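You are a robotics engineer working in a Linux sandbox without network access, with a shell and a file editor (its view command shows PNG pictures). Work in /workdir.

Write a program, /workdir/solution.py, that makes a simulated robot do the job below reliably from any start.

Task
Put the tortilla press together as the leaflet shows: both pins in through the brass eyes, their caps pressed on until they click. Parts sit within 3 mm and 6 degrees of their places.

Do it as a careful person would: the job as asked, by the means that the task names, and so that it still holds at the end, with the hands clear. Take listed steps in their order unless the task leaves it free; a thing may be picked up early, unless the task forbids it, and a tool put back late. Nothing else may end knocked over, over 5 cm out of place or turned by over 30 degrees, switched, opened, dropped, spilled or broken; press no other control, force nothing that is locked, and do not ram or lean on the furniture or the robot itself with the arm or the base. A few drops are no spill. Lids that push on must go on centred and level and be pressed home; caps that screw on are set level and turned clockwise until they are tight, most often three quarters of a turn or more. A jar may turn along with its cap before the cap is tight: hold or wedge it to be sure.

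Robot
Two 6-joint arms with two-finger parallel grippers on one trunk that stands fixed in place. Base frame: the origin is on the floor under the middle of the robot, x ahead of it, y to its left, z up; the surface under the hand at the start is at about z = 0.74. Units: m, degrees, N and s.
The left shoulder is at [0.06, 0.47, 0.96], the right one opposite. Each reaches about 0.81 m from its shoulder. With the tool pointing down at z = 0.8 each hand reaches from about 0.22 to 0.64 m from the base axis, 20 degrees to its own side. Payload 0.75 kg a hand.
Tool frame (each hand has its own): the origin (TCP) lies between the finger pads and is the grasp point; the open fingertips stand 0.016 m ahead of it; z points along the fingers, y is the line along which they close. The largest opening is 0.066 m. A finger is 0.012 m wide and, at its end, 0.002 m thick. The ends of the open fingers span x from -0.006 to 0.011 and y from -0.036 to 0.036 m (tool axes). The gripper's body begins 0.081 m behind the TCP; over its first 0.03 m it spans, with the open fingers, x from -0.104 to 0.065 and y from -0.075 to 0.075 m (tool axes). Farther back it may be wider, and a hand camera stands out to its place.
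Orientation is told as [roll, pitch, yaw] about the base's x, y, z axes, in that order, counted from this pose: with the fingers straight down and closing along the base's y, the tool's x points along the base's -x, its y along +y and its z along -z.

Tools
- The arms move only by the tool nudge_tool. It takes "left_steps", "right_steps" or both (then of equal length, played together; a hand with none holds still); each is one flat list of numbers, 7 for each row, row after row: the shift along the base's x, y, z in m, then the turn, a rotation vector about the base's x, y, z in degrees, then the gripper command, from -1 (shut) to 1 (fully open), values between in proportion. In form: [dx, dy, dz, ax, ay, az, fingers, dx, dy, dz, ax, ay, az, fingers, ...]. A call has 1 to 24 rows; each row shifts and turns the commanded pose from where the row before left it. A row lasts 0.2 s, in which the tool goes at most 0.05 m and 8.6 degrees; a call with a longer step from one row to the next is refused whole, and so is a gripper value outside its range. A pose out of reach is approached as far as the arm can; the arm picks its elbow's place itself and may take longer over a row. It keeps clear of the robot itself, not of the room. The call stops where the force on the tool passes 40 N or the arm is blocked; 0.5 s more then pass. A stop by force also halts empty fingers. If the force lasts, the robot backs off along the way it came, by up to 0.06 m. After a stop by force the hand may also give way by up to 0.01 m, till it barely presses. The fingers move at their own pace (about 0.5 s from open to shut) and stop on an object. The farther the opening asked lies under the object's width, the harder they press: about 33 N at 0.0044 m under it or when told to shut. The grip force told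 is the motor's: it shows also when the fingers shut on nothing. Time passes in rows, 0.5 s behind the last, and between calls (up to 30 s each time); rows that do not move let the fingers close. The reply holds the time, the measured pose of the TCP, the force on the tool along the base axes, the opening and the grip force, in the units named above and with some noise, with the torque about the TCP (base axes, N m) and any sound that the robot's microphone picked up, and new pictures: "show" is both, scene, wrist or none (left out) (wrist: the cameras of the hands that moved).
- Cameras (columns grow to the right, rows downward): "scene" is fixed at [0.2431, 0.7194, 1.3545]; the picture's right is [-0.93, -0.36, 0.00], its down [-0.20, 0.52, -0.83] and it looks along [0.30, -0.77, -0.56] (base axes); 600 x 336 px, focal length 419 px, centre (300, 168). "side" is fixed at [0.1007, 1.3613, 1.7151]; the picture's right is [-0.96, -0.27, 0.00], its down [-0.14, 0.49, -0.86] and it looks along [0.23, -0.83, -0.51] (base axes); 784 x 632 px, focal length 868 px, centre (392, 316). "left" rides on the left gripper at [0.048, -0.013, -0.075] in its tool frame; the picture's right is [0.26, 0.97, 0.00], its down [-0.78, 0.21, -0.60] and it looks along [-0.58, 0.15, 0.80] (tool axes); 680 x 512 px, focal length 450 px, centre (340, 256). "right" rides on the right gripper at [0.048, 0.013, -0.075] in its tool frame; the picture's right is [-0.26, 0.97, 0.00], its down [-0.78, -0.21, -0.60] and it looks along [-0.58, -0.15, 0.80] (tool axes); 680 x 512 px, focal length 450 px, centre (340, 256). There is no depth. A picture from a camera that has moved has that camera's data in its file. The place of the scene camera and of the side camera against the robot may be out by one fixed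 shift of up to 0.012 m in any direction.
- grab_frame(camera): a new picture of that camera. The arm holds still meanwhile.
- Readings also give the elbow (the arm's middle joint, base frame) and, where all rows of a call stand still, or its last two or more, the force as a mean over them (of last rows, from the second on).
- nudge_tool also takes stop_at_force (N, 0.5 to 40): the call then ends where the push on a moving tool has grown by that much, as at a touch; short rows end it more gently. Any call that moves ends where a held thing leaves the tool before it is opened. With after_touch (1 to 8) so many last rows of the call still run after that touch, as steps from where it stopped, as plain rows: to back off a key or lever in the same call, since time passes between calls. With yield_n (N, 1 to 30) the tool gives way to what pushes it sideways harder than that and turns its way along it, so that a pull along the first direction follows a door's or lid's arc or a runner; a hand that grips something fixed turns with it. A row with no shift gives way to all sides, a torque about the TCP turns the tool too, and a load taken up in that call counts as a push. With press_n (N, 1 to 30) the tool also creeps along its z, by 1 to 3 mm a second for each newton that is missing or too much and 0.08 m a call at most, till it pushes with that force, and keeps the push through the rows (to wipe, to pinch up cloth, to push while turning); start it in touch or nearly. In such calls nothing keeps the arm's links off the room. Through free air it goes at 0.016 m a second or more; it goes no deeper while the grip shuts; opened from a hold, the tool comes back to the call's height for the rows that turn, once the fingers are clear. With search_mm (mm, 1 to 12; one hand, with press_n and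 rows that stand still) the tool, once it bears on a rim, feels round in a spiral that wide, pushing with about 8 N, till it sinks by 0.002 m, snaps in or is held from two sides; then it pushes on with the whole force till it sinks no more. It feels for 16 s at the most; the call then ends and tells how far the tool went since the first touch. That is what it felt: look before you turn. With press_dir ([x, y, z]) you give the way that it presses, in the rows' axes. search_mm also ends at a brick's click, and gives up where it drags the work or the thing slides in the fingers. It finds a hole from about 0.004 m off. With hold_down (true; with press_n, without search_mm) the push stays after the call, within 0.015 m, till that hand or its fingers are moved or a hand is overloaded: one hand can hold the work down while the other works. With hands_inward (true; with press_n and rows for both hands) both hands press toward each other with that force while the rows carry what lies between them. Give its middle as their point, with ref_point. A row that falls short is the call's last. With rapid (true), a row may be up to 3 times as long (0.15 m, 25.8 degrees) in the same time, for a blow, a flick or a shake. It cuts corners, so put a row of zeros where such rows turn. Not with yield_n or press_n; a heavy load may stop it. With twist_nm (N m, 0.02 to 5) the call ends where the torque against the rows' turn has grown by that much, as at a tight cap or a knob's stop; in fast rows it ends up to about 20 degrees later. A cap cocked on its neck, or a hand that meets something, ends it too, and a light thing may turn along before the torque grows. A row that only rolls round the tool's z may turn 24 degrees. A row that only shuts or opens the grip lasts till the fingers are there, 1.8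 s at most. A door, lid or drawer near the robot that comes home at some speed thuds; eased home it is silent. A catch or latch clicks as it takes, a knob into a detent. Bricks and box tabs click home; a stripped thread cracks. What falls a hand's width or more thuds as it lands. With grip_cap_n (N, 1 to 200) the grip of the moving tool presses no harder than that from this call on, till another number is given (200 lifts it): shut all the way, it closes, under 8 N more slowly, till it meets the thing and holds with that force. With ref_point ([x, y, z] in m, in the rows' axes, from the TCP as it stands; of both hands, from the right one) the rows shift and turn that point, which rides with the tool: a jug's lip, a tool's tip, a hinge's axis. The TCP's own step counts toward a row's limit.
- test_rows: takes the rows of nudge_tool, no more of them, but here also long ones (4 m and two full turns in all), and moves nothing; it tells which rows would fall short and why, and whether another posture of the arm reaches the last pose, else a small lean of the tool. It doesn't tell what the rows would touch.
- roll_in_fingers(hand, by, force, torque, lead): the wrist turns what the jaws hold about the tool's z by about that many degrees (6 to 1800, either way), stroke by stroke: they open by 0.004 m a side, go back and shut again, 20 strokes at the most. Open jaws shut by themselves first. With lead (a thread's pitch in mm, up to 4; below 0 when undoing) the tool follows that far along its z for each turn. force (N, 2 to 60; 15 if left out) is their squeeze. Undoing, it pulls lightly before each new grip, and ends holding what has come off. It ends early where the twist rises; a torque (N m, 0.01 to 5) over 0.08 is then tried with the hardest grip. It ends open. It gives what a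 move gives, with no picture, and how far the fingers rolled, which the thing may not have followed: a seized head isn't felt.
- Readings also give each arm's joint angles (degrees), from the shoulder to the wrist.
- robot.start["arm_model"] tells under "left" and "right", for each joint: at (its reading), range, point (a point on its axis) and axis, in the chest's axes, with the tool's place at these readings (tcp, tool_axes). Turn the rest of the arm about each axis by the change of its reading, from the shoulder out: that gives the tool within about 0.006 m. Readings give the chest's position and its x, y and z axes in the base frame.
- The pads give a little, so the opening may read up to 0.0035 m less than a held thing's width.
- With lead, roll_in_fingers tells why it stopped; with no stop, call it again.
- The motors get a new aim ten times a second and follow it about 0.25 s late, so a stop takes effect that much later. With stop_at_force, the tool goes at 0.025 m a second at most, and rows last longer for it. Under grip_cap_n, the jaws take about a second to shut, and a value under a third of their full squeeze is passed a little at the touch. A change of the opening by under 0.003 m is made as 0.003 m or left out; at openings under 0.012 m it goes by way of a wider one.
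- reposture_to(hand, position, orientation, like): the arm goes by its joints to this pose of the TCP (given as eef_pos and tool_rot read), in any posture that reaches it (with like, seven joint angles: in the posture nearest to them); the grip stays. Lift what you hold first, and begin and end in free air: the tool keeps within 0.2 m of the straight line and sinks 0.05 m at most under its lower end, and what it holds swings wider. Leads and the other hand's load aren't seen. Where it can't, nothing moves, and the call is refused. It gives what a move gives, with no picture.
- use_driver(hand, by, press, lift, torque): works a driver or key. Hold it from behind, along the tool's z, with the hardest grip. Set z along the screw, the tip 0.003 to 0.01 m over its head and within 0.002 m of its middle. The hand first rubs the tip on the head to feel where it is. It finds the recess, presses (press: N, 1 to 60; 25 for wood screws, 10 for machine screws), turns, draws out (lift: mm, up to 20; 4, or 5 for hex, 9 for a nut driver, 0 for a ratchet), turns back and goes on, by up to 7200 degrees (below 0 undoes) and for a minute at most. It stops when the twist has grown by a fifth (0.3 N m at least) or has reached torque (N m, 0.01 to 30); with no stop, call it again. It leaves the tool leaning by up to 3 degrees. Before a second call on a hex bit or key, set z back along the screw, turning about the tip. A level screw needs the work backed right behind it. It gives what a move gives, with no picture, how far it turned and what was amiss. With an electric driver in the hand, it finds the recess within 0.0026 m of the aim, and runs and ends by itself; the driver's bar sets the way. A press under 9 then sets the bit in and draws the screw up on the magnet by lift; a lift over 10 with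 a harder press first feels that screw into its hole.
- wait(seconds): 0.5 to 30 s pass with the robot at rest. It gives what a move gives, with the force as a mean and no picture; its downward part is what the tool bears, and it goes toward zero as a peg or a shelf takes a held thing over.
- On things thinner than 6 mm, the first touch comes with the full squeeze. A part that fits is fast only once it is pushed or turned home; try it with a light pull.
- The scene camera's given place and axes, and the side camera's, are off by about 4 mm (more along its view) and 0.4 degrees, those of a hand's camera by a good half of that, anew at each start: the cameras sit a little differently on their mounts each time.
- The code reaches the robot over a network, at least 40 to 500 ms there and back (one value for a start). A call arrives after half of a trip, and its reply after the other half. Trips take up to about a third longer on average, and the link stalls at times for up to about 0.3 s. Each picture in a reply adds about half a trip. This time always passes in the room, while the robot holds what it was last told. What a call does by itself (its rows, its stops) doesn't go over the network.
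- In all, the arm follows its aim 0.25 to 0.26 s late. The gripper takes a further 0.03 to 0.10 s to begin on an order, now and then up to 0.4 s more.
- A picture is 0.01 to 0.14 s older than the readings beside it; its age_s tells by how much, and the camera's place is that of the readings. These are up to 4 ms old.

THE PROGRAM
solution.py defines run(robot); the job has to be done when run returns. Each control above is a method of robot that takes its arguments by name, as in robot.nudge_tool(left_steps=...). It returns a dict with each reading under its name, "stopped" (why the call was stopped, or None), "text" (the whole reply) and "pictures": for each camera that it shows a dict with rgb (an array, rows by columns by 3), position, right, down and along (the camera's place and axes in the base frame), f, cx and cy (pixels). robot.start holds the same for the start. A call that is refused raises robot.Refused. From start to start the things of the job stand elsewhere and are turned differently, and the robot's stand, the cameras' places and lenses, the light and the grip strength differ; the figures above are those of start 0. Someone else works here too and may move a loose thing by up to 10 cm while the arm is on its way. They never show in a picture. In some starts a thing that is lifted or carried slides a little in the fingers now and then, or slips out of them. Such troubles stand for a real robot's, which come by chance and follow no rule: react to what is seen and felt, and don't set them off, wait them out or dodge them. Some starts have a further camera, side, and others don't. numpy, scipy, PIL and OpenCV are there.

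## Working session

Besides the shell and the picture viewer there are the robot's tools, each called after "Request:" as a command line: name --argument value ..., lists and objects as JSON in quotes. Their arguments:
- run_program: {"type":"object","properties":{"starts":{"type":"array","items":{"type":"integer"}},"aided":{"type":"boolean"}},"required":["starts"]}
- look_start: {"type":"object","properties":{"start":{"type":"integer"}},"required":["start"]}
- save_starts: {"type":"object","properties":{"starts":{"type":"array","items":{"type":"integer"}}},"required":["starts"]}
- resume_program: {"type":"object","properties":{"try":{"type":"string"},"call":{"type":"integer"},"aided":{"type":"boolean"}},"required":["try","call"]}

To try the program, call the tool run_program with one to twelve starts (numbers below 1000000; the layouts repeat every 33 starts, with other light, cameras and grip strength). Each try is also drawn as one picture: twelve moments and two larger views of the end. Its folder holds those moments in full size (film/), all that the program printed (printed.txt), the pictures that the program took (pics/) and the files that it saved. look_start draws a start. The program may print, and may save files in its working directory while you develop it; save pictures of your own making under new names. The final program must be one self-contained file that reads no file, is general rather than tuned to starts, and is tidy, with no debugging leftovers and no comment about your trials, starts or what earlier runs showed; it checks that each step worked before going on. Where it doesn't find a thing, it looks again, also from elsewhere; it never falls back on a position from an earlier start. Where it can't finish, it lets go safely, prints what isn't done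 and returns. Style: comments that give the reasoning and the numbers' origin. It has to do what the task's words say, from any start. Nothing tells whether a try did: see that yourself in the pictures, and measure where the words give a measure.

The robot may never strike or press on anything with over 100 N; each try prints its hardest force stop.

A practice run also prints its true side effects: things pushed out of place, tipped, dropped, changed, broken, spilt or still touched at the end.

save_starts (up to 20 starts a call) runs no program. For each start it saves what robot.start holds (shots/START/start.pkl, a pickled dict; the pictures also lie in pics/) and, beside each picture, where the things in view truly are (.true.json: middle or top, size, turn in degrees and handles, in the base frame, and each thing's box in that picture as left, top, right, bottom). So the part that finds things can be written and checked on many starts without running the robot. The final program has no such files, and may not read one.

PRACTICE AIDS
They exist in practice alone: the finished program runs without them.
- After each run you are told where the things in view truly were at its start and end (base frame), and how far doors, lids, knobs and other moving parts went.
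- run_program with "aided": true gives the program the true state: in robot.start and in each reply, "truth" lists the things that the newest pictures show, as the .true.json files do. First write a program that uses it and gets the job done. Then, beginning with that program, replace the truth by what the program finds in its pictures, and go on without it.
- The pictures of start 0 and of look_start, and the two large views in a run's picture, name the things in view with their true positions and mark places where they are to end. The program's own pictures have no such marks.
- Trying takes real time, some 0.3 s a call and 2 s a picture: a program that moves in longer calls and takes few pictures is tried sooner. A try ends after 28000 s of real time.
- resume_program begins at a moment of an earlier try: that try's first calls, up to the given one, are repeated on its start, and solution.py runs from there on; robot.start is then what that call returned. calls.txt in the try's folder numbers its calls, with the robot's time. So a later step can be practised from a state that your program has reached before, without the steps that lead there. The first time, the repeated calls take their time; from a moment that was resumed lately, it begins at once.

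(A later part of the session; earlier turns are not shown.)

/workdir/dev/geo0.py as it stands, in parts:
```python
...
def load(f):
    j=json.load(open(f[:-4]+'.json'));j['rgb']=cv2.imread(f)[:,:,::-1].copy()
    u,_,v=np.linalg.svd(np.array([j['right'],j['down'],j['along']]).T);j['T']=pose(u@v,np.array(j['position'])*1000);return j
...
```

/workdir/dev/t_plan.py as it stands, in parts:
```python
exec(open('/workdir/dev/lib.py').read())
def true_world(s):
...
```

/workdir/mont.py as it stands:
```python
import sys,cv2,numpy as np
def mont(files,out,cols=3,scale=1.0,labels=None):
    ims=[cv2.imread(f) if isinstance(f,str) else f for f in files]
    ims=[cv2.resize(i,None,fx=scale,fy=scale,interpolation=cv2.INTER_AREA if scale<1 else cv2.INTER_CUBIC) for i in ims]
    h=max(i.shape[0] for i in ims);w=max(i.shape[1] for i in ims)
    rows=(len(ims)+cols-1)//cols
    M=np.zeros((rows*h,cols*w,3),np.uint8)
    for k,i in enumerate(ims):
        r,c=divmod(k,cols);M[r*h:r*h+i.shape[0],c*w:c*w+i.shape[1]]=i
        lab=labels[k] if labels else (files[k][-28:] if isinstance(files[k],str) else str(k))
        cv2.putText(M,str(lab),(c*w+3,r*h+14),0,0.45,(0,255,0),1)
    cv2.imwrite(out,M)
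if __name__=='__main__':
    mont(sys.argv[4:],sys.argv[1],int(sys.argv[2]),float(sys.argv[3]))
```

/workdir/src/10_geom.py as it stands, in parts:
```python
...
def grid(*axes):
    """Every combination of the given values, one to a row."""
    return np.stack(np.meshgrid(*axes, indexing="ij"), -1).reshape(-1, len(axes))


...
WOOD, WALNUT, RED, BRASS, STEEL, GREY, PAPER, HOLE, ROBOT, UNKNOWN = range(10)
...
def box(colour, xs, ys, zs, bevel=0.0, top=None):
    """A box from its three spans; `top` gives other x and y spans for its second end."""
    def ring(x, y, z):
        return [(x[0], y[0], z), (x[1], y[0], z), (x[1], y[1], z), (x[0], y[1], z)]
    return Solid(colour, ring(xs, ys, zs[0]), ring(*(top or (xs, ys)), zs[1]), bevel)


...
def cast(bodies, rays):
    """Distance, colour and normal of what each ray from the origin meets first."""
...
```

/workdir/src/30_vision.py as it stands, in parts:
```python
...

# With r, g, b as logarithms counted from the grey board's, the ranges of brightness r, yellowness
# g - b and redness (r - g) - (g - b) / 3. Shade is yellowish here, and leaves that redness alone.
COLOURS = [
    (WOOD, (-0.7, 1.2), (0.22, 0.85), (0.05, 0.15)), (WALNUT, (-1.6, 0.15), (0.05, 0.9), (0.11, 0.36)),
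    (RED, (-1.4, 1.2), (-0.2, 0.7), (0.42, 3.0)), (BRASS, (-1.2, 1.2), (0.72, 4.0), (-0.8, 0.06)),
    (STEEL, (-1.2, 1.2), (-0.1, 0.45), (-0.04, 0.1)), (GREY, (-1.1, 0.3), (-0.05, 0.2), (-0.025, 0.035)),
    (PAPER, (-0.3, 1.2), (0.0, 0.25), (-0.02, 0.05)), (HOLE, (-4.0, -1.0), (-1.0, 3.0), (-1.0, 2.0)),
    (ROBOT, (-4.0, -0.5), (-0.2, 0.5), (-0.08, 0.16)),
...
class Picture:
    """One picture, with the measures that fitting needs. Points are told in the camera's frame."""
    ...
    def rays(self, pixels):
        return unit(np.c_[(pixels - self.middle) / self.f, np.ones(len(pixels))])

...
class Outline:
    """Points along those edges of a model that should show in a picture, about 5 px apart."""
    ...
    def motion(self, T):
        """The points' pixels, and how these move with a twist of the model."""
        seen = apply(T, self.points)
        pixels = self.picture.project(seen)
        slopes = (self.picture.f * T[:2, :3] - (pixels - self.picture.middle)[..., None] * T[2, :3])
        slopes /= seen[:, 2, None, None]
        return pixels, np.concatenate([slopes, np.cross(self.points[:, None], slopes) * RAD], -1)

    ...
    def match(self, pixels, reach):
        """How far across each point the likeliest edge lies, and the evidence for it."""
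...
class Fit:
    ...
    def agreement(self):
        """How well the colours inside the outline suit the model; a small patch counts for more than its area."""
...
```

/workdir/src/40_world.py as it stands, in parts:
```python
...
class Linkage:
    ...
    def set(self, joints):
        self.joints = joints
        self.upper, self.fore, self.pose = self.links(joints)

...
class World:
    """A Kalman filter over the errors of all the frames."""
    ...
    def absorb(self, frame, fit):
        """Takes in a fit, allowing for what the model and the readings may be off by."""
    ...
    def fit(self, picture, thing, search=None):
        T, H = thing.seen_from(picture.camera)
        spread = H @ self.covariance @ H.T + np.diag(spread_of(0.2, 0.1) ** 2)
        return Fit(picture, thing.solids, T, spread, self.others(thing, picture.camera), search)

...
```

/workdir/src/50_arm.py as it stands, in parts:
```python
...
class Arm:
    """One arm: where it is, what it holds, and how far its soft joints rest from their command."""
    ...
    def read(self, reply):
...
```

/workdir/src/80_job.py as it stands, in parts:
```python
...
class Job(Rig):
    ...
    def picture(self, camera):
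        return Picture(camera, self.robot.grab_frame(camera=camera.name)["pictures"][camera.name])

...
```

```bash
cd /workdir; sed -n '/position_base/,$p' runs/012_start4/trace.txt | sed 's/  */ /g; s/\[ /[/g' | cut -c1-150 | awk '$1>=42' | head -220; tail -8 runs/012_start32/trace.txt
```

```text
 42 . r [325.3 -244.7 828.6] err [0.4 0.1 0.6 0. -0.5 0.1] F [0.1 -0.2 -1.2] w38.2 
 42 seize right base [16. -104. 91.] 35.0
 44 seen [44] bas:r70/342 
 45 . r [521.3 -128.5 865.9] err [-0.6 -0.1 -1.6 0.1 -0.1 -0.3] F [0.8 0.5 0.5] w59.3 
 46 seen [46] bas:r61/387 
 47 . r [522.8 -127.6 844.3] err [-0.6 0.8 0.7 0.1 -0.2 -0.1] F [0.2 0.6 0.7] w59.3 
 48 width 34.8 F [-2.6 -1.2 1.4] grip 30.6
 48 drag right
 49 . r [496.5 -127.2 843.7] err [0.5 1.3 0. -0.1 -0.2 1.5] F [4.6 2.3 -1.2] w35.6 push 0.0
 50 . r [466.9 -120.9 843.5] err [-4.1 1.5 -0.2 -0.6 0.1 1.4] F [4.4 1.7 -0.1] w35.9 push 6.4
 51 . r [441.4 -108.4 843.2] err [-7.1 3.8 -0.5 -0.5 0.5 1.8] F [2.5 0.4 -0.6] w36.4 push 6.1
 52 . r [422.1 -95.8 842.7] err [-6.6 3.6 -1. -0.6 0.3 2.5] F [0.3 -2.3 5.2] w36.9 push 4.3
 53 . r [403.3 -79.6 842.6] err [-8.1 5.9 -1.1 -0.3 0.1 2.5] F [-1.4 -3.4 0. ] w36.9 push 2.5
 54 . r [388.3 -63.6 842.6] err [-7.9 7.9 -1.1 0.1 0. 2.6] F [-1.9 -2.1 -0.1] w36.9 push 2.0
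 55 . r [376.3 -51.3 842.7] err [-6.1 6.9 -1. 0.1 -0.1 2.3] F [-0.9 -1.4 0.6] w36.9 push 0.9
 56 . r [366.4 -42.6 842.4] err [-3. 3.6 -1.2 -0.2 -0.2 2. ] F [-0.2 -2.9 0.1] w37.2 push 1.3
 57 . r [356.1 -34.4 842.5] err [-0.6 1.4 -1.2 -0.1 -0.5 1.2] F [0.7 -4.1 0. ] w36.9 push 2.3
 58 . r [345.8 -26.9 842.9] err [2.2 0.2 -0.8 -0.4 -0.6 0.9] F [2.8 -4. 2.3] w36.9 push 3.6
 59 . r [326.5 -18. 843. ] err [-3.5 2.3 -0.6 -0.1 -0.2 0.6] F [5.4 1.3 -1.2] w35.9 push 4.9
 60 . r [317.2 -17. 843.3] err [1.7 -1.7 -0.4 -0.3 -0.2 0. ] F [8.5 3.6 0.4] w35.4 push 6.8
 61 . r [311.9 -15.4 843.4] err [-3.6 -0.1 -0.3 -0.5 -0. 0.2] F [6.4 1.5 0.1] w35.1 push 9.7
 62 . r [311.6 -15.3 843.3] err [-3.9 0. -0.3 -0.5 0.1 0.4] F [2.5 -1.8 1.6] w35.1 push 7.5
 62 let_go right
 64 width 59.0 F [-0.3 -0.5 -0. ] grip 0.0
 65 . r [311.8 -10.4 900.3] err [-0.8 0.6 -3.2 -0.1 -0.2 -0. ] F [-0.2 0.1 -1.3] w59.0 
 65 inspect base
 65 watch base
 68 seen [68] bas:r78/375 boa:r70/72 
 68 find base True [415. 1.4 806.2] -88 [0. 0. 1.] [(78, 375)]
 68 fit_bar top plate plate
 68 fetch plate top plate
 68 inspect plate
 68 watch plate
 70 seen [70] pla:l83/396 boa:l78/126 
 70 find plate True [491.5 270.2 771.9] -89 [-0. -0. 1.] [(83, 396)]
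 70 plan 0.3 left z [0.3 0. -1. ] x [-1. -0. -0.3] place None
 70 pick left plate [0. -96. 36.]
 71 seize left plate [0. -96. 36.]
 73 seen [73] pla:l84/286 
 74 . l [479.2 270.6 812. ] err [-0.8 0.4 0.5 0.2 -0. 0.1] F [0.1 -0.4 0.9] w48.1 
 75 seen [75] pla:l77/258 
 76 . l [482.3 271.1 788.1] err [-0.9 0.8 0.2 0. 0. -0.1] F [-1.6 0.8 0.7] w48.1 
 77 . l [483.4 271.2 787.3] err [0.1 0.9 -0.5 0.1 -0.1 0.1] F [-1.4 1. 0.6] w48.1 
 78 width 23.7 F [-1.5 1.3 1. ] grip 29.6
 79 . l [479.9 271.2 820.3] err [-3.4 0.6 -11.8 0.4 1.5 0.2] F [0.2 0.1 -5. ] w23.7 
 80 seen [80] pla:l58/250 slip [1.3 -0.1 -1.7 0.7 -0. -0.2]
 80 present left top plate
 82 watch plate
 83 enter left top plate [0. 103. 24.] 1.0
 85 seen [84, 85] bas:r43/200 pla:l50/261,r45/172 | top plate [-0.5 1.8 37.2] 0.8 slip [1.2 -0. -1.5 0.6 -0.5 -0. ]
 86 . l [421.7 1.6 838.9] err [-1.1 -0.6 0.8 0.1 0.1 0. ] F [2.9 -4.2 -4.2] w23.7 
 87 . l [421.8 3.5 835.2] err [-1. 1.3 -2.9 0.2 0.3 -0.1] F [2.7 -4.7 -4.4] w23.7 
 88 . l [421.8 4.1 835.9] err [-1. 1.9 -2.2 0.3 0.3 0. ] F [-0. -0.7 -4.8] w23.7 
 89 . l [422.4 2.8 836.6] err [-0.4 0.6 -1.5 0.1 0.1 0.2] F [-0.7 1.9 -3.3] w23.7 
 90 . l [422. 2.9 836.8] err [-0.8 0.7 -1.3 0.1 0.2 0.2] F [0.3 -0.7 -4.9] w23.7 
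 91 . l [422.3 2.4 838.6] err [-0.5 0.2 0.5 -0. 0.1 0.1] F [-0.3 0.4 -5. ] w23.7 
 92 . l [422.4 1.9 839.1] err [-0.4 -0.3 1. -0. 0.1 0.1] F [-2.9 4.1 -3.7] w23.7 
 94 seen [93, 94] bas:l73/21,r48/205 pla:l52/256,r46/182 | top plate [-0. -1.6 28.3] 0.4 slip [1.3 -0.1 -1.5 0.6 -0.5 -0.1]
 95 . l [422.7 1.7 838.7] err [-0.3 -0.6 0.7 0. -0.1 -0.1] F [2.4 -4.4 -4.2] w23.7 
 96 . l [422.7 3. 836.5] err [-0.2 0.6 -1.5 -0.1 -0.1 -0. ] F [2.9 -4.8 -4.5] w23.7 
 97 . l [423.4 2.7 838.2] err [0.5 0.4 0.2 -0.1 -0.1 0.1] F [-3. 4.1 -3.6] w23.7 
 98 . l [424.1 2. 838.8] err [1.2 -0.3 0.8 -0.2 -0.2 0. ] F [-2.1 3. -3.3] w23.7 
 99 . l [421.9 4.2 836.1] err [-1. 1.9 -1.9 0.4 0.4 0.1] F [-0.8 1.7 -3. ] w23.7 
 100 . l [422.8 2.3 837.5] err [-0.1 0. -0.5 0. 0.1 -0. ] F [-2. 3.3 -3.3] w23.7 
 100 creep left [423. 2. 838.] 10.0 4.0
 101 . l [423.2 2. 835.8] err [0.3 -0.4 0.8 -0.1 0. -0. ] F [-0.3 0.8 -2.9] w23.7 push 0.0
 102 . l [423.3 1.6 834.3] err [0.4 -0.7 1. -0.2 -0.1 0.1] F [0.1 0.2 -2.7] w23.7 push 0.4
 103 . l [422.8 1.7 832.1] err [-0.1 -0.6 0.3 -0.2 -0.1 0.1] F [0.9 -0.7 -2.7] w23.7 push 0.6
 104 . l [423.6 1.6 830.6] err [0.7 -0.7 1. -0.3 -0.2 0. ] F [0.2 -0.5 -2.4] w23.7 push 0.6
 105 . l [422.8 3.3 827.1] err [-0.2 1. -1. 0.2 0.1 -0.1] F [-0.3 0.1 -2.7] w23.7 push 0.9
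 107 seen [106, 107] bas:l68/25,r49/200 pla:l51/242,r48/154 | top plate [-0.6 -1.3 16.5] 0.3 slip [1.3 -0.1 -1.5 0.6 -0.6 -0.1]
 107 creep left [423. 3. 828.] 30.0 6.0
 108 . l [422.8 3. 827.2] err [-0.1 -0.1 2.1 0. -0. 0. ] F [-0.2 -0.1 -3. ] w23.7 push 0.0
 109 . l [423.5 2.2 825.4] err [0.6 -0.9 0.7 -0.1 -0.1 -0.2] F [-0.2 -0.4 -2.7] w23.7 push 0.0
 110 . l [423.3 2.4 823.1] err [0.4 -0.7 0.2 -0.1 -0. -0.1] F [0.5 -1.2 -2.9] w23.7 push 0.0
 111 . l [423.4 2.5 821.7] err [0.5 -0.5 1.1 -0.2 -0. -0.1] F [0.4 -1.4 -3.2] w23.7 push 0.0
 112 . l [422.8 2.6 820.2] err [-0.1 -0.4 1. -0.2 0.2 -0. ] F [-0.2 0.6 -2.8] w23.7 push 0.0
 113 . l [422.5 2.7 818.5] err [-0.4 -0.3 0.8 -0.1 0.3 -0.1] F [-0.3 0.7 -3. ] w23.7 push 0.0
 114 . l [422.7 2. 817.3] err [-0.2 -1. 1.3 -0.2 0.2 -0.1] F [-0.1 0.2 -3. ] w23.7 push 0.0
 115 . l [422.2 2.7 815.5] err [-0.7 -0.4 0.7 -0. 0.3 -0.1] F [-0.9 1.7 -3.1] w23.7 push 0.0
 116 . l [423.1 1.6 814.7] err [0.2 -1.5 1.7 -0.3 -0. -0. ] F [0.1 -0.1 -2.9] w23.7 push 0.0
 117 . l [423.1 1.6 814.4] err [0.2 -1.5 2.2 -0.3 -0.1 0.1] F [0.1 0.4 -1. ] w23.7 push 0.0
 118 . l [423.2 1.6 813. ] err [0.3 -1.4 1.1 -0.4 -0.1 -0. ] F [-1. 0.4 0.7] w23.7 push 1.7
 119 . l [423.2 1.6 812.9] err [0.3 -1.4 2.4 -0.4 -0.2 -0. ] F [-0.9 -0.4 5.2] w23.7 push 3.5
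 121 seen [120, 121] bas:l63/60,r52/202 pla:l60/188,r50/133 | top plate [0.7 -0.8 0.7] 0.8 slip [1.3 -0. -1.5 0.8 0.3 -0.3]
 121 creep left [423. 2. 813.] 5.0 5.0
 122 . l [423.5 1.5 813.4] err [-2.4 -0.2 0.4 -0. 0.2 -0. ] F [-5.2 5.2 -2.5] w23.7 push 0.0
 123 . l [423.9 1.1 813.6] err [-2.1 -0.6 0.6 -0. 0.3 0.2] F [-8.5 4.5 -2.4] w23.7 push 4.2
 125 seen [124, 125] bas:l58/67,r53/201 pla:l59/184,r48/134 | top plate [0.9 -0.6 1. ] 1.0 slip [1.4 -0. -1.4 0.9 0.2 -0.3]
 125 let_go left base
 127 width 47.6 F [0.2 0.1 -1.1] grip 0.1
 128 . l [420.3 -0.1 881.4] err [3. -0.7 7.3 -0.6 -0.6 -0.1] F [-0. -0.1 -1.4] w47.6 
 129 seen [129] bas:r50/203 pla:r57/166 | top plate [0.8 0.5 0.5] 2.1
 129 fit_pin hinge pin pin
 129 fetch pin hinge pin
 129 inspect pin
 129 watch pin
 131 seen [131] bas:r67/28 pla:r52/11 boa:r69/109 | top plate [0.9 0.6 0.8] 2.1
 131 find pin True [405. -220.2 762.1] -88 [0. 0. 1.] [(65, 141)]
 131 plan 0.1 right z [-0. 0.6 -0.8] x [0. -0.8 -0.6] place None
 131 pick right pin [3. -0. 11.]
 132 seize right pin [3. -0. 11.]
 134 seen [134] bas:r77/93 pla:r82/105 pin:r86/136 | top plate [0.6 0.4 0.2] 1.4
 135 . r [406.7 -268.6 795.9] err [-0. -0.9 -0. 0.1 -0. 0.1] F [-1. -0.3 0.8] w43.9 
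 136 seen [136] bas:r67/99 pla:r79/125 pin:r81/184 | top plate [0.2 0.2 -0.1] 1.0
 137 . r [404.7 -260.6 772.3] err [-1.8 -0.5 -0.6 0.1 0.1 0.1] F [-1.7 -0.8 1.1] w43.9 
 138 . r [405.3 -260.4 772.2] err [-1.2 -0.3 -0.6 0.1 0.1 -0.1] F [-1.3 -0.4 1.3] w43.9 
 139 . r [405.7 -260. 772.1] err [-0.8 0.1 -0.7 -0.1 0.1 -0.2] F [-1.3 -0.4 0.9] w43.9 
 140 width 19.2 F [-1. -0.5 0.5] grip 29.7
 141 . r [406. -259.7 816.5] err [-0.1 -0.3 -0.9 -0.2 0. 0.3] F [0.2 0. -1.6] w19.2 
 142 seen [142] bas:r53/6 pla:r84/60 pin:r68/153 | top plate [0.2 0.2 -0.1] 1.0 slip [0.1 0.2 -1.1 -0.1 -0.1 0.7]
 142 present right hinge pin
 143 enter right hinge pin [41. 104. 52.] 2.0
 144 seen [144] bas:r65/166 pin:r55/153 | hinge pin [95.2 -1.1 -3.5] 0.8 slip [0.1 0.2 -1.1 -0.1 -0.1 0.7]
 145 . r [521.3 -113.6 816.2] err [0.3 1.2 0.9 0.5 0.3 -0.5] F [-1.8 -0.8 0.2] w19.2 
 146 . r [521.1 -114.6 815.9] err [0.1 0.2 0.5 0.1 -0.3 0.4] F [0.9 0.1 -1.1] w19.2 
 147 . r [519.9 -115.4 814.9] err [-1.1 -0.6 -0.5 -0.4 -0.1 0.5] F [1.1 0.5 -1.1] w19.2 
 148 . r [521. -114.6 815.9] err [0. 0.2 0.5 0. 0. -0.1] F [0.1 -0.3 0.4] w19.2 
 149 . r [520.8 -114.7 815.6] err [-0.2 0.1 0.2 0. 0.1 -0.1] F [-0.1 0.1 0.1] w19.2 
 150 seen [150] bas:r63/176 pla:r67/7 pin:r56/151 | top plate [0.3 0.3 -0.6] 1.1 | hinge pin [76.4 -0.4 0.1] 0.2 slip [0.1 0.2 -1.1 -0.2 -0.1 0.7]
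 151 . r [520.6 -114.4 815.2] err [-0.5 0.5 -0.3 0.1 0.1 0. ] F [-2.4 -1. -0.1] w19.2 
 152 . r [521.3 -115.6 815.1] err [0.2 -0.8 -0.4 0. 0. 0.1] F [-0.4 -0. -1.1] w19.2 
 153 . r [522.2 -115.1 815.4] err [1.1 -0.3 -0.1 0.1 -0.2 -0.1] F [-0.2 -0.3 -1.2] w19.2 
 154 . r [521.9 -113.8 815.8] err [0.8 1.1 0.3 0.1 -0.3 0. ] F [1.1 0.3 -1.4] w19.2 
 155 . r [520.5 -115.2 815. ] err [-0.6 -0.4 -0.5 0.2 0.3 -0.2] F [1.9 0.9 -1.6] w19.2 
 155 creep right [521. -115. 816.] 10.0 4.0
 156 . r [520.1 -113.4 814.7] err [-1. -0.7 -0.8 0.1 0.1 0. ] F [-2.7 -1.3 0.7] w19.2 push 0.0
 157 . r [520.3 -110.1 815.8] err [-0.7 0.8 0.3 0. 0. 0.3] F [-2.2 -2.8 -0.1] w19.2 push 2.0
 158 . r [520.1 -104.7 816.5] err [-0.9 3. 1. -0.1 0.1 -0. ] F [-1.2 -2.5 -1.2] w19.2 push 3.6
 159 seen [159] bas:r64/178 pla:r57/10 pin:r57/138 | top plate [0.3 0.4 -0.6] 1.2 | hinge pin [66.7 -1. 1.1] 0.1 slip [0.1 0.2 -1.2 -0.2 -0.2 0.6]
 159 creep right [520. -104. 817.] 75.0 8.0 4.0
 160 . r [520.1 -100.1 816.4] err [0.2 0.4 -0.1 -0. -0. 0.1] F [-1.8 -1. 0. ] w19.2 push 0.0
 161 . r [520.1 -97.5 816.7] err [0.4 -1.4 0.2 -0.1 -0.2 -0. ] F [-1.8 -1.5 -0.1] w19.2 push 0.0
 162 . r [520. -94.7 816.6] err [0.4 -1.1 0.2 -0.2 -0.2 -0. ] F [-2.4 -1.5 0.2] w19.2 push 0.0
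 163 . r [519.9 -91.5 816.3] err [0.3 -0.8 -0.2 -0. 0. -0.2] F [-2.2 -1.4 0.2] w19.2 push 0.0
 164 . r [519.7 -87.9 816.1] err [0.2 -0.3 -0.4 0.1 0.1 -0.1] F [-2.5 -1.9 0.2] w19.2 push 0.0
 165 . r [519.6 -85.5 816.5] err [0.2 -1.6 0.1 -0.1 -0.1 -0.1] F [-2.3 -1.7 0.1] w19.2 push 0.0
 166 . r [519.7 -83.5 816.2] err [0.3 -2. -0.2 -0.1 -0. 0.1] F [-2.6 -1.9 -0.2] w19.2 push 0.0
 167 . r [519.9 -82.2 816.5] err [0.6 -2.6 0.1 -0.1 -0. 0.1] F [-2.2 -1.9 -0. ] w19.2 push 0.0
 168 . r [519.7 -80.7 816.6] err [0.4 -2.5 0.2 -0.1 -0. -0. ] F [-2.6 -1.5 0.2] w19.2 push 0.0
 169 . r [519.6 -79.2 816.6] err [0.4 -2.5 0.2 -0.1 -0. -0. ] F [-2.2 -1.6 0. ] w19.2 push 0.0
 170 . r [519.7 -76.6 816.3] err [0.5 -1.4 -0. -0.1 -0.1 0. ] F [-2.9 -1.8 0.2] w19.2 push 0.0
 171 . r [519.5 -74.3 816.1] err [0.4 -1.7 -0.2 -0.1 -0. -0. ] F [-2.1 -2.3 0.5] w19.2 push 0.0
 172 . r [519.4 -72.8 816.3] err [0.4 -2.5 -0. -0.1 -0.1 -0. ] F [-2.3 -1.9 0.3] w19.2 push 0.0
 173 . r [519.1 -71.4 816.3] err [0.1 -2.5 -0. -0.1 -0.1 -0. ] F [-2.2 -2. 0.1] w19.2 push 0.0
 174 . r [519.1 -70.9 816.3] err [0.2 -3.5 0. -0.1 -0.1 0. ] F [-2.3 -2. 0.4] w19.2 push 0.0
 175 . r [519.2 -69.3 816.2] err [0.3 -2.4 -0.1 -0.1 -0.1 -0. ] F [-2.3 -2.2 0.1] w19.2 push 0.0
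 176 . r [519.1 -68.9 816.1] err [0.2 -3.6 -0.2 -0.1 -0.1 -0.1] F [-1.9 -2.1 -0.1] w19.2 push 0.0
 177 . r [519.1 -68.1 816.3] err [0.3 -3.2 0. -0.1 -0.2 -0.1] F [-2.4 -2. 0.8] w19.2 push 0.0
 178 . r [519. -67.6 816.2] err [0.2 -3.5 -0.1 -0.1 -0.2 -0.1] F [-1.4 -1.1 0.6] w19.2 push 0.0
 179 . r [518.9 -66.8 816. ] err [0.1 -3.2 -0.3 -0.1 -0.2 -0.1] F [-2.2 -2.2 0.1] w19.2 push 0.0
 180 . r [518.9 -64.6 816.2] err [0.1 -1.8 -0.1 -0.1 -0.2 -0.1] F [-2.8 -2.2 0.3] w19.2 push 0.0
 181 . r [519.1 -62.6 816.1] err [0.4 -2. -0.2 -0.1 -0.2 -0. ] F [-2.2 -2.1 0.5] w19.2 push 0.0
 182 . r [518.9 -62. 816.1] err [0.3 -3.4 -0.2 -0.1 -0.2 -0.1] F [-1.9 -2.1 0.2] w19.2 push 0.0
 183 . r [518.9 -61.8 816. ] err [0.2 -3.7 -0.3 -0.2 -0.1 -0.2] F [-2.1 -2.2 0.1] w19.2 push 0.0
 184 . r [518.9 -61.3 816.1] err [0.2 -3.5 -0.2 -0.2 -0.1 -0.2] F [-2. -1.9 -0.1] w19.2 push 0.0
 185 . r [519. -60.2 816.1] err [0.3 -2.9 -0.2 -0.1 -0.2 -0.1] F [-2.6 -2. 0.1] w19.2 push 0.0
 186 . r [518.8 -59.2 816. ] err [0.1 -3. -0.3 -0.1 -0.2 -0.1] F [-2.3 -2.1 0.5] w19.2 push 0.0
 187 . r [518.7 -58.7 816. ] err [0.1 -3.5 -0.3 -0.1 -0.1 -0.1] F [-2.1 -2.1 0.3] w19.2 push 0.0
 188 . r [519. -56.2 816.2] err [0.4 -1.5 -0.1 -0.1 -0.2 0.1] F [-2.9 -2.1 0.3] w19.2 push 0.0
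 189 . r [519. -55.1 815.7] err [0.5 -2.9 -0.6 -0.1 -0.2 -0. ] F [-2.6 -2.2 1. ] w19.2 push 0.0
 190 seen [190] bas:r49/106 pla:r76/32 pin:r37/127 | top plate [0.4 0.4 -0.6] 1.1 | hinge pin [16.9 -0.4 0.5] 0.2 slip [0.1 0.2 -1.2 -0.2 -0.2 0.6]
 190 TROUBLE the pin has slipped
 190 Traceback (most recent call last):
 File "solution.py", line 1811, in run
 job.fit_bar(S[0],w.plate);job.fit_pin(S[1],w.pins[0]);job.fit_block(S[3],w.block);job.fit_bar(S[4],w.lever);job.fit_pin(S[5],w.pins[1])
 ~~~~~~~~~~~^^^^^^^^^^^^^^^^
 File "solution.py", line 1749, in g
 try: r=f(self,*a,**k)
 ~^^^^^^^^^^^^^
 File "solution.py", line 1719, in fit_pin
 self.check_hold(arm)
 ~~~~~~~~~~~~~~~^^^^^
 File "solution.py", line 1600, in check_hold
 raise Trouble(f"the {thing.kind} has slipped")
<run_path>.Trouble: the pin has slipped
    ~~~~~~~~~~~~^^^^^^^
  File "solution.py", line 1749, in g
    try: r=f(self,*a,**k)
           ~^^^^^^^^^^^^^
  File "solution.py", line 1559, in inspect
    raise Trouble(f"the {thing.kind} is not where it was")
<run_path>.Trouble: the pin is not where it was
```

```bash
cd /workdir && cat > dev/tr <<'E'
#!/bin/bash
# tr run from to [all]
f=$(ls -d /workdir/runs/$1)/trace.txt
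sed 's/  */ /g; s/\[ /[/g; s/ \]/]/g; s/\. /  /g; s/  */ /g' $f | awk -v a=${2:-0} -v b=${3:-99999} '$1+0>=a && $1+0<=b && $1 ~ /^[0-9]+$/' | if [ -z "$4" ]; then grep -v ' err \[' | grep -v -E ' (watch|width|fetch|seize) '; else cat; fi | cut -c1-${W:-170}
E
chmod +x dev/tr; dev/tr 012_start32; dev/tr 012_start28 60; cd runs; python3 ../mont.py ../tmp/m1.png 3 1 012_start4/o{093,094,129,150,190}.jpg 012_start28/o078.jpg
```

```text
 0 recommand left
 1 recommand right
 2 survey
 5 seen [4, 5] 
 5 find base True [536.2 -18 806.1] -94 [0 0 1.] [(82, 141), (87, 152)]
 5 find plate True [590.9 194 771.9] -98 [-0 0 1.] [(88, 110), (84, 36)]
 5 find board True [508.7 -34.5 752.2] -90 [0 0 1.] [(70, 152), (72, 150)]
 5 find lever True [357.8 -246.4 764.9] 9 [-0 0 1.] [(82, 46), (91, 38)]
 5 find leaflet True [830.3 -75.4 874.1] -88 [0 -0 1.] [(73, 277), (66, 142)]
 5 find block True [673.3 -323.3 765.9] 54 [-0 0 1.] [(66, 13), (64, 16)]
 5 find pin True [392.9 274.2 762.] -89 [-0 0 1.] [(49, 35), (0, 0)]
 5 find pin True [402.2 112 762.] 105 [0 -0 1.] [(46, 27), (0, 0)]
 5 find cap True [459.5 -334 761.9] -91 [-0 0 1.] [(59, 24), (70, 14)]
 5 find cap True [535.2 -334.4 762.] -90 [-0 0 1.] [(58, 15), (60, 23)]
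 5 watch
 8 seen [8] bas:l79/323 pla:l72/177 boa:l74/194 lea:l83/89 pin:l40/82 
 10 watch
 12 seen [12] bas:r72/316 boa:r76/173 lev:r68/22 lea:r62/80 blo:r62/29 cap:r66/39 cap:r67/37 
 13 watch
 15 seen [15] bas:l79/98 pla:l85/138 boa:l81/152 lea:l98/8 pin:l34/71 pin:l26/73 
 16 watch
 18 seen [18] bas:r86/107 boa:r84/125 lev:r86/21 lea:r85/101 blo:r54/30 cap:r72/31 cap:r80/31 
 18 position_base
 18 inspect pin
 20 seen [20] bas:l73/52 pla:l77/63 boa:l80/119 
 20 find pin False [395.5 110.3 762.] 105 [0 -0 1.] []
 20 TROUBLE the pin is not where it was
 20 Traceback (most recent call last):
 60 seen [59, 60] bas:l63/36,r51/177 pla:l56/200,r53/124 | top plate [1.1 0.3 2.5] 1.5 slip [5.6 0.5 9.6 -0.6 -2.2 0.8]
 60 let_go left base
 64 seen [64] bas:r51/181 pla:r58/155 | top plate [1.2 0.4 1.7] 1.1
 64 fit_pin hinge pin pin
 64 inspect pin
 66 seen [66] boa:r74/157 
 66 find pin True [426.2 -255.8 762.1] -90 [-0 0 1.] [(75, 143)]
 66 plan 0.1 right z [-0 0.6 -0.8] x [0 -0.8 -0.6] place None
 66 pick right pin [3 -0 11.]
 69 seen [69] bas:r59/59 pla:r85/86 pin:r84/124 | top plate [1 0.4 0.9] 0.9
 72 seen [72] bas:r56/59 pla:r80/100 pin:r77/197 | top plate [0.7 0.5 0.5] 0.8
 76 seen [76] bas:r41/7 pla:r84/64 pin:r60/147 | top plate [-8.4 2.3 -2.] 3.7 slip [0.3 0.2 -1.2 -0.3 0.3 -0.]
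 76 present right hinge pin
 77 enter right hinge pin [41 104 52.] 2.0
 78 seen [78] bas:r35/167 pla:r11/16 pin:r41/146 | top plate [-8.4 2.3 -2.] 3.7 | hinge pin [94.2 -2.9 -4.3] 0.2 slip [0.3 0.2 -1.2 -0.3 0.3 -0.]
 78 TROUBLE the pin has slipped
 78 Traceback (most recent call last):
```

View /workdir/tmp/m1.png

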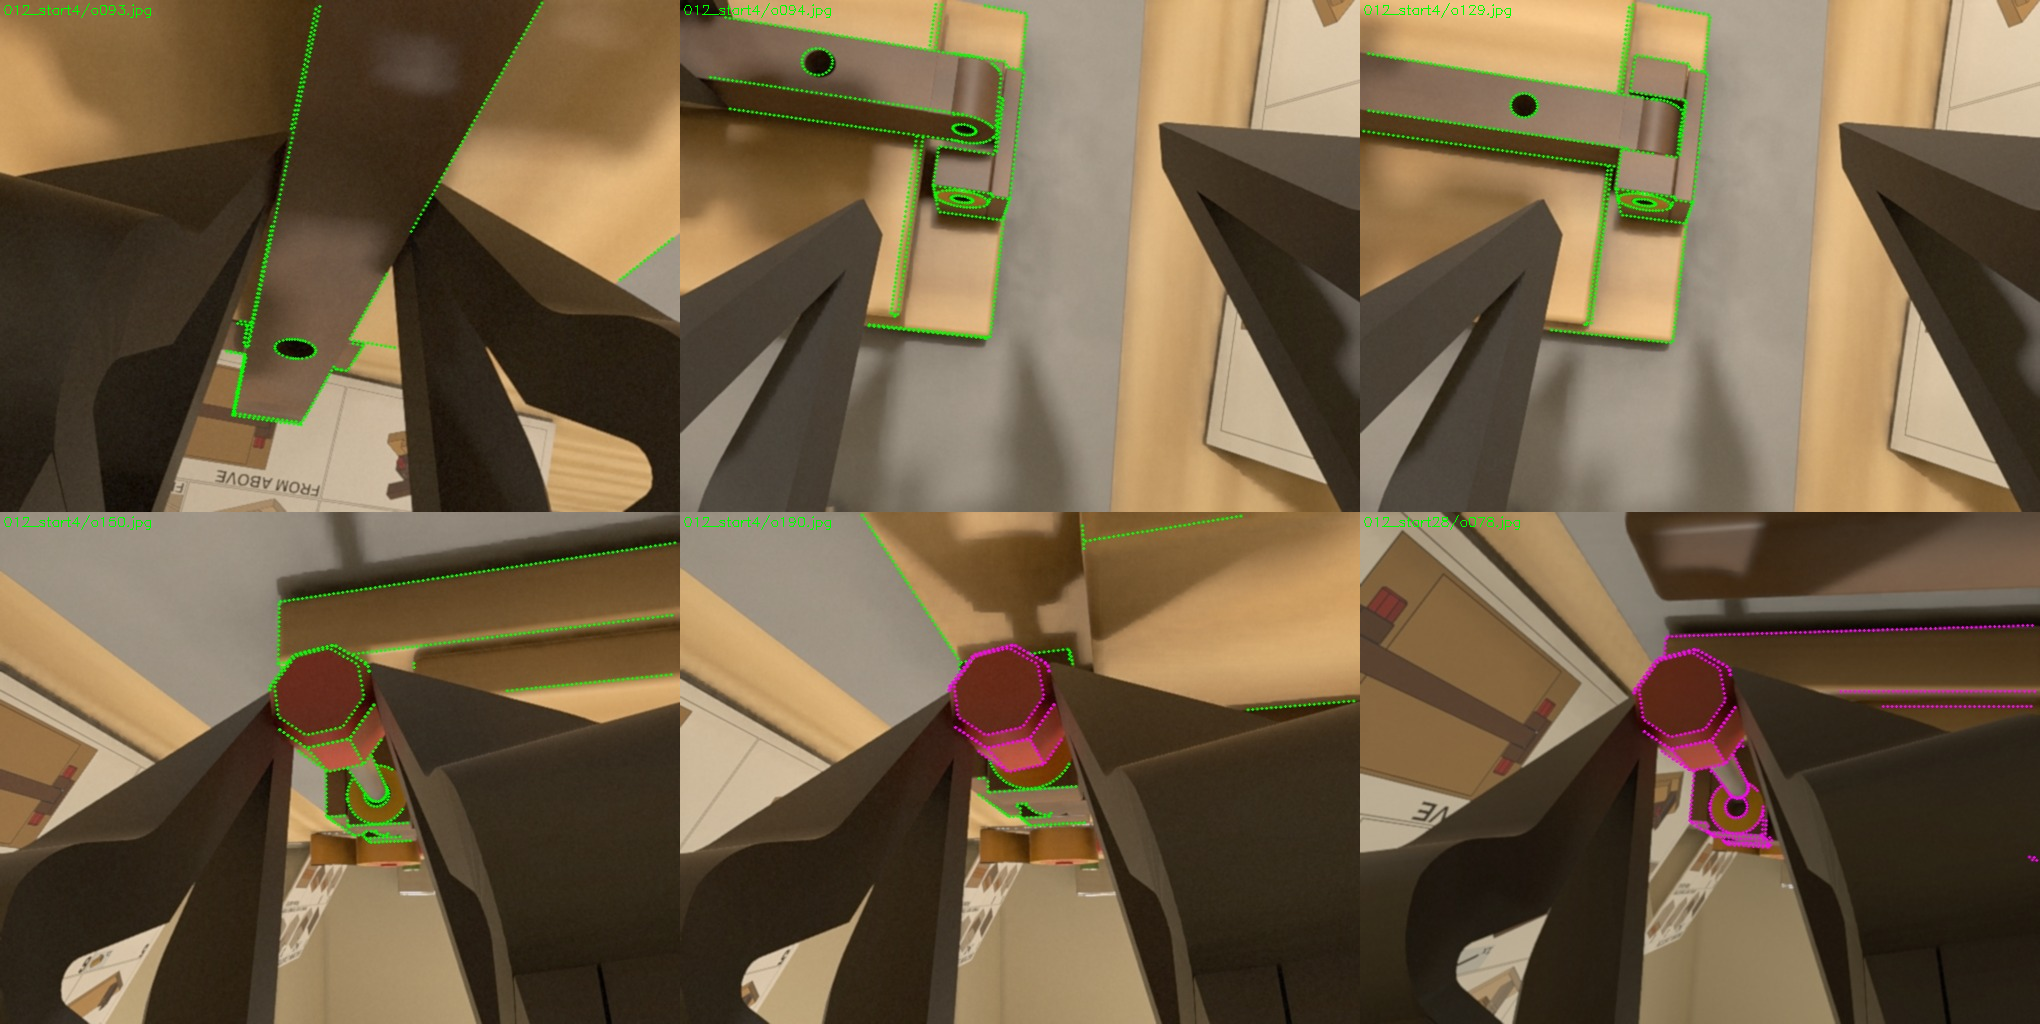

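```bash
cd /workdir && ls runs/012_start4/pics | head -12; cat >> dev/lib.py <<'E'
def load_state(run,n):
    """World just before picture n was looked at, and that picture."""
    d=pickle.load(open(f'/workdir/runs/{run}/w{n:03d}.pkl','rb'));w=World()
    for m in d['members'][len(w.members):]:
        cls=Linkage if 'errors' in m else Camera if 'grey' in m else Frame
        o=cls.__new__(cls);o.world=w;w.members.append(o)
    res=lambda v:w.members[v[1]] if isinstance(v,tuple) and v[0]=='M' else v
    for o,m in zip(w.members,d['members']): vars(o).update({k:res(v) for k,v in m.items()})
    for m in d['arms']:
        a=Arm.__new__(Arm);a.world=w;vars(a).update({k:res(v) for k,v in m.items()});w.arms.append(a)
    w.covariance=d['cov']
    return w,load_pic(w,run,n)
def load_pic(w,run,n):
    f=glob.glob(f'/workdir/runs/{run}/pics/{n:03d}_*.png')[0];name=f.split('_')[-1][:-4];data=json.load(open(f[:-3]+'json'))
    data['rgb']=cv2.imread(f)[:,:,::-1];p=Picture([m for m in w.members if getattr(m,'name','')==name][0],data);p.n=n
    return p
def pics_of(run): return sorted(int(os.path.basename(f)[1:-4]) for f in glob.glob(f'/workdir/runs/{run}/w*.pkl'))
def zoom(fit,size=400,box=None):
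    pic=fit.picture;o=Outline(pic,fit.solids,fit.pose,fit.others,spacing=4);px,_=o.motion(fit.pose);off,ev=o.match(px,1.5);g=ev*np.exp(-(off/1.6)**2)
    c=(px.min(0)+px.max(0))/2;z=size/((px.max(0)-px.min(0)).max()+14)
    if box: c=np.array(box[:2]);z=size/box[2]
    M=np.array([[z,0,size/2-z*c[0]],[0,z,size/2-z*c[1]]]);im=cv2.warpAffine((255*(np.clip(pic.rgb[:,:,::-1],0,255)/255)**.65).astype(np.uint8),M,(size,size),flags=cv2.INTER_CUBIC)
    for p,e in zip(px,g): cv2.circle(im,tuple((M@np.r_[p,1]*8).round().astype(int)),10,(int(255*(1-e)),int(255*e),0),-1,cv2.LINE_AA,3)
    return im
E
cat > tmp/a.py <<'E'
exec(open('/workdir/dev/lib.py').read())
S={c:[] for c in range(10)};out=[]
for run in sys.argv[1:]:
  for n in pics_of(run)[2:]:
    w,p=load_state(run,n);o=''
    for th in w.things:
        if th.known and th.kind!='leaflet':
            f=w.fit(p,th)
            if f.size>40 and f.quality>.33:
                w.absorb(th,f);a=f.agreement();o+=' %s s%d a%d'%(th.kind[:3],100*f.quality/a,100*a)
                px=grid(range(4,676,6),range(4,508,6)).astype(float);cs=[]
                for d in((0,0),(4,0),(-4,0),(0,4),(0,-4)):
                    r=p.rays(px+d);D,c,_=cast([(f.solids,f.pose)],r);cs.append(np.where(D<cast(f.others,r)[0],c,UNKNOWN))
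                cs=np.array(cs);ok=(cs==cs[0]).all(0)&(cs[0]!=UNKNOWN)
                if ok.any():
                  r,g,b=(read(p.logs,px[ok][None])[0]-p.camera.grey).T;m=np.c_[r,g-b,r-g-(g-b)/3]
                  for c in set(cs[0][ok]): v=m[cs[0][ok]==c];S[c].append(v[np.random.randint(len(v),size=min(200,4*len(v)))])
    out.append(f'{n}:{o}')
print(' |'.join(out));pickle.dump({c:np.vstack(v) for c,v in S.items() if v},open('tmp/col2.pkl','wb'))
E
OMP_NUM_THREADS=1 python3 tmp/a.py 012_start4 012_start28
cat > dev/colplot.py <<'E'
exec(open('/workdir/dev/lib.py').read())
S=pickle.load(open('tmp/col2.pkl','rb'));ims=[]
COL={WOOD:(0,160,255),WALNUT:(120,0,120),RED:(0,0,220),BRASS:(0,170,0),STEEL:(255,120,0),GREY:(110,110,110),HOLE:(0,0,0)}
for j,lo,hi in((1,-.3,2.0),(2,-.3,.9)):
    im=np.full((600,700,3),255,np.uint8);f=lambda a,b:(int((a+2.4)/3.4*700),int(600-(b-lo)/(hi-lo)*600))
    for a in np.arange(-2,1,.5): cv2.line(im,f(a,lo),f(a,hi),(220,)*3);cv2.putText(im,'%.1f'%a,f(a,lo+.01),0,.4,(0,0,0))
    for b in np.arange(-.2,hi,.2): cv2.line(im,f(-3,b),f(1,b),(220,)*3);cv2.putText(im,'%.1f'%b,f(-2.4,b),0,.4,(0,0,0))
    for c,col in COL.items():
        for v in S[c][np.random.randint(len(S[c]),size=2500)]: cv2.circle(im,f(v[0],v[j]),1,col,-1)
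    for c,*R in COLOURS:
        if c in COL: cv2.rectangle(im,f(R[0][0],R[j][0]),f(R[0][1],R[j][1]),COL[c])
    ims.append(im)
mont(ims,'tmp/m1.png',2,1,['yellowness','redness'])
E
python3 dev/colplot.py; cp tmp/a.py dev/colstat.py
```

```text
000_left.json
000_left.png
000_right.json
000_right.png
000_scene.json
000_scene.png
000_side.json
000_side.png
005_scene.json
005_scene.png
006_side.json
006_side.pngTraceback (most recent call last):
  File "/workdir/tmp/a.py", line 5, in <module>
    w,p=load_state(run,n);o=''
        ~~~~~~~~~~^^^^^^^
  File "<string>", line 46, in load_state
  File "<string>", line 48, in load_pic
IndexError: list index out of range
Traceback (most recent call last):
  File "/workdir/dev/colplot.py", line 2, in <module>
    S=pickle.load(open('tmp/col2.pkl','rb'));ims=[]
                  ~~~~^^^^^^^^^^^^^^^^^^^^^
FileNotFoundError: [Errno 2] No such file or directory: 'tmp/col2.pkl'
```

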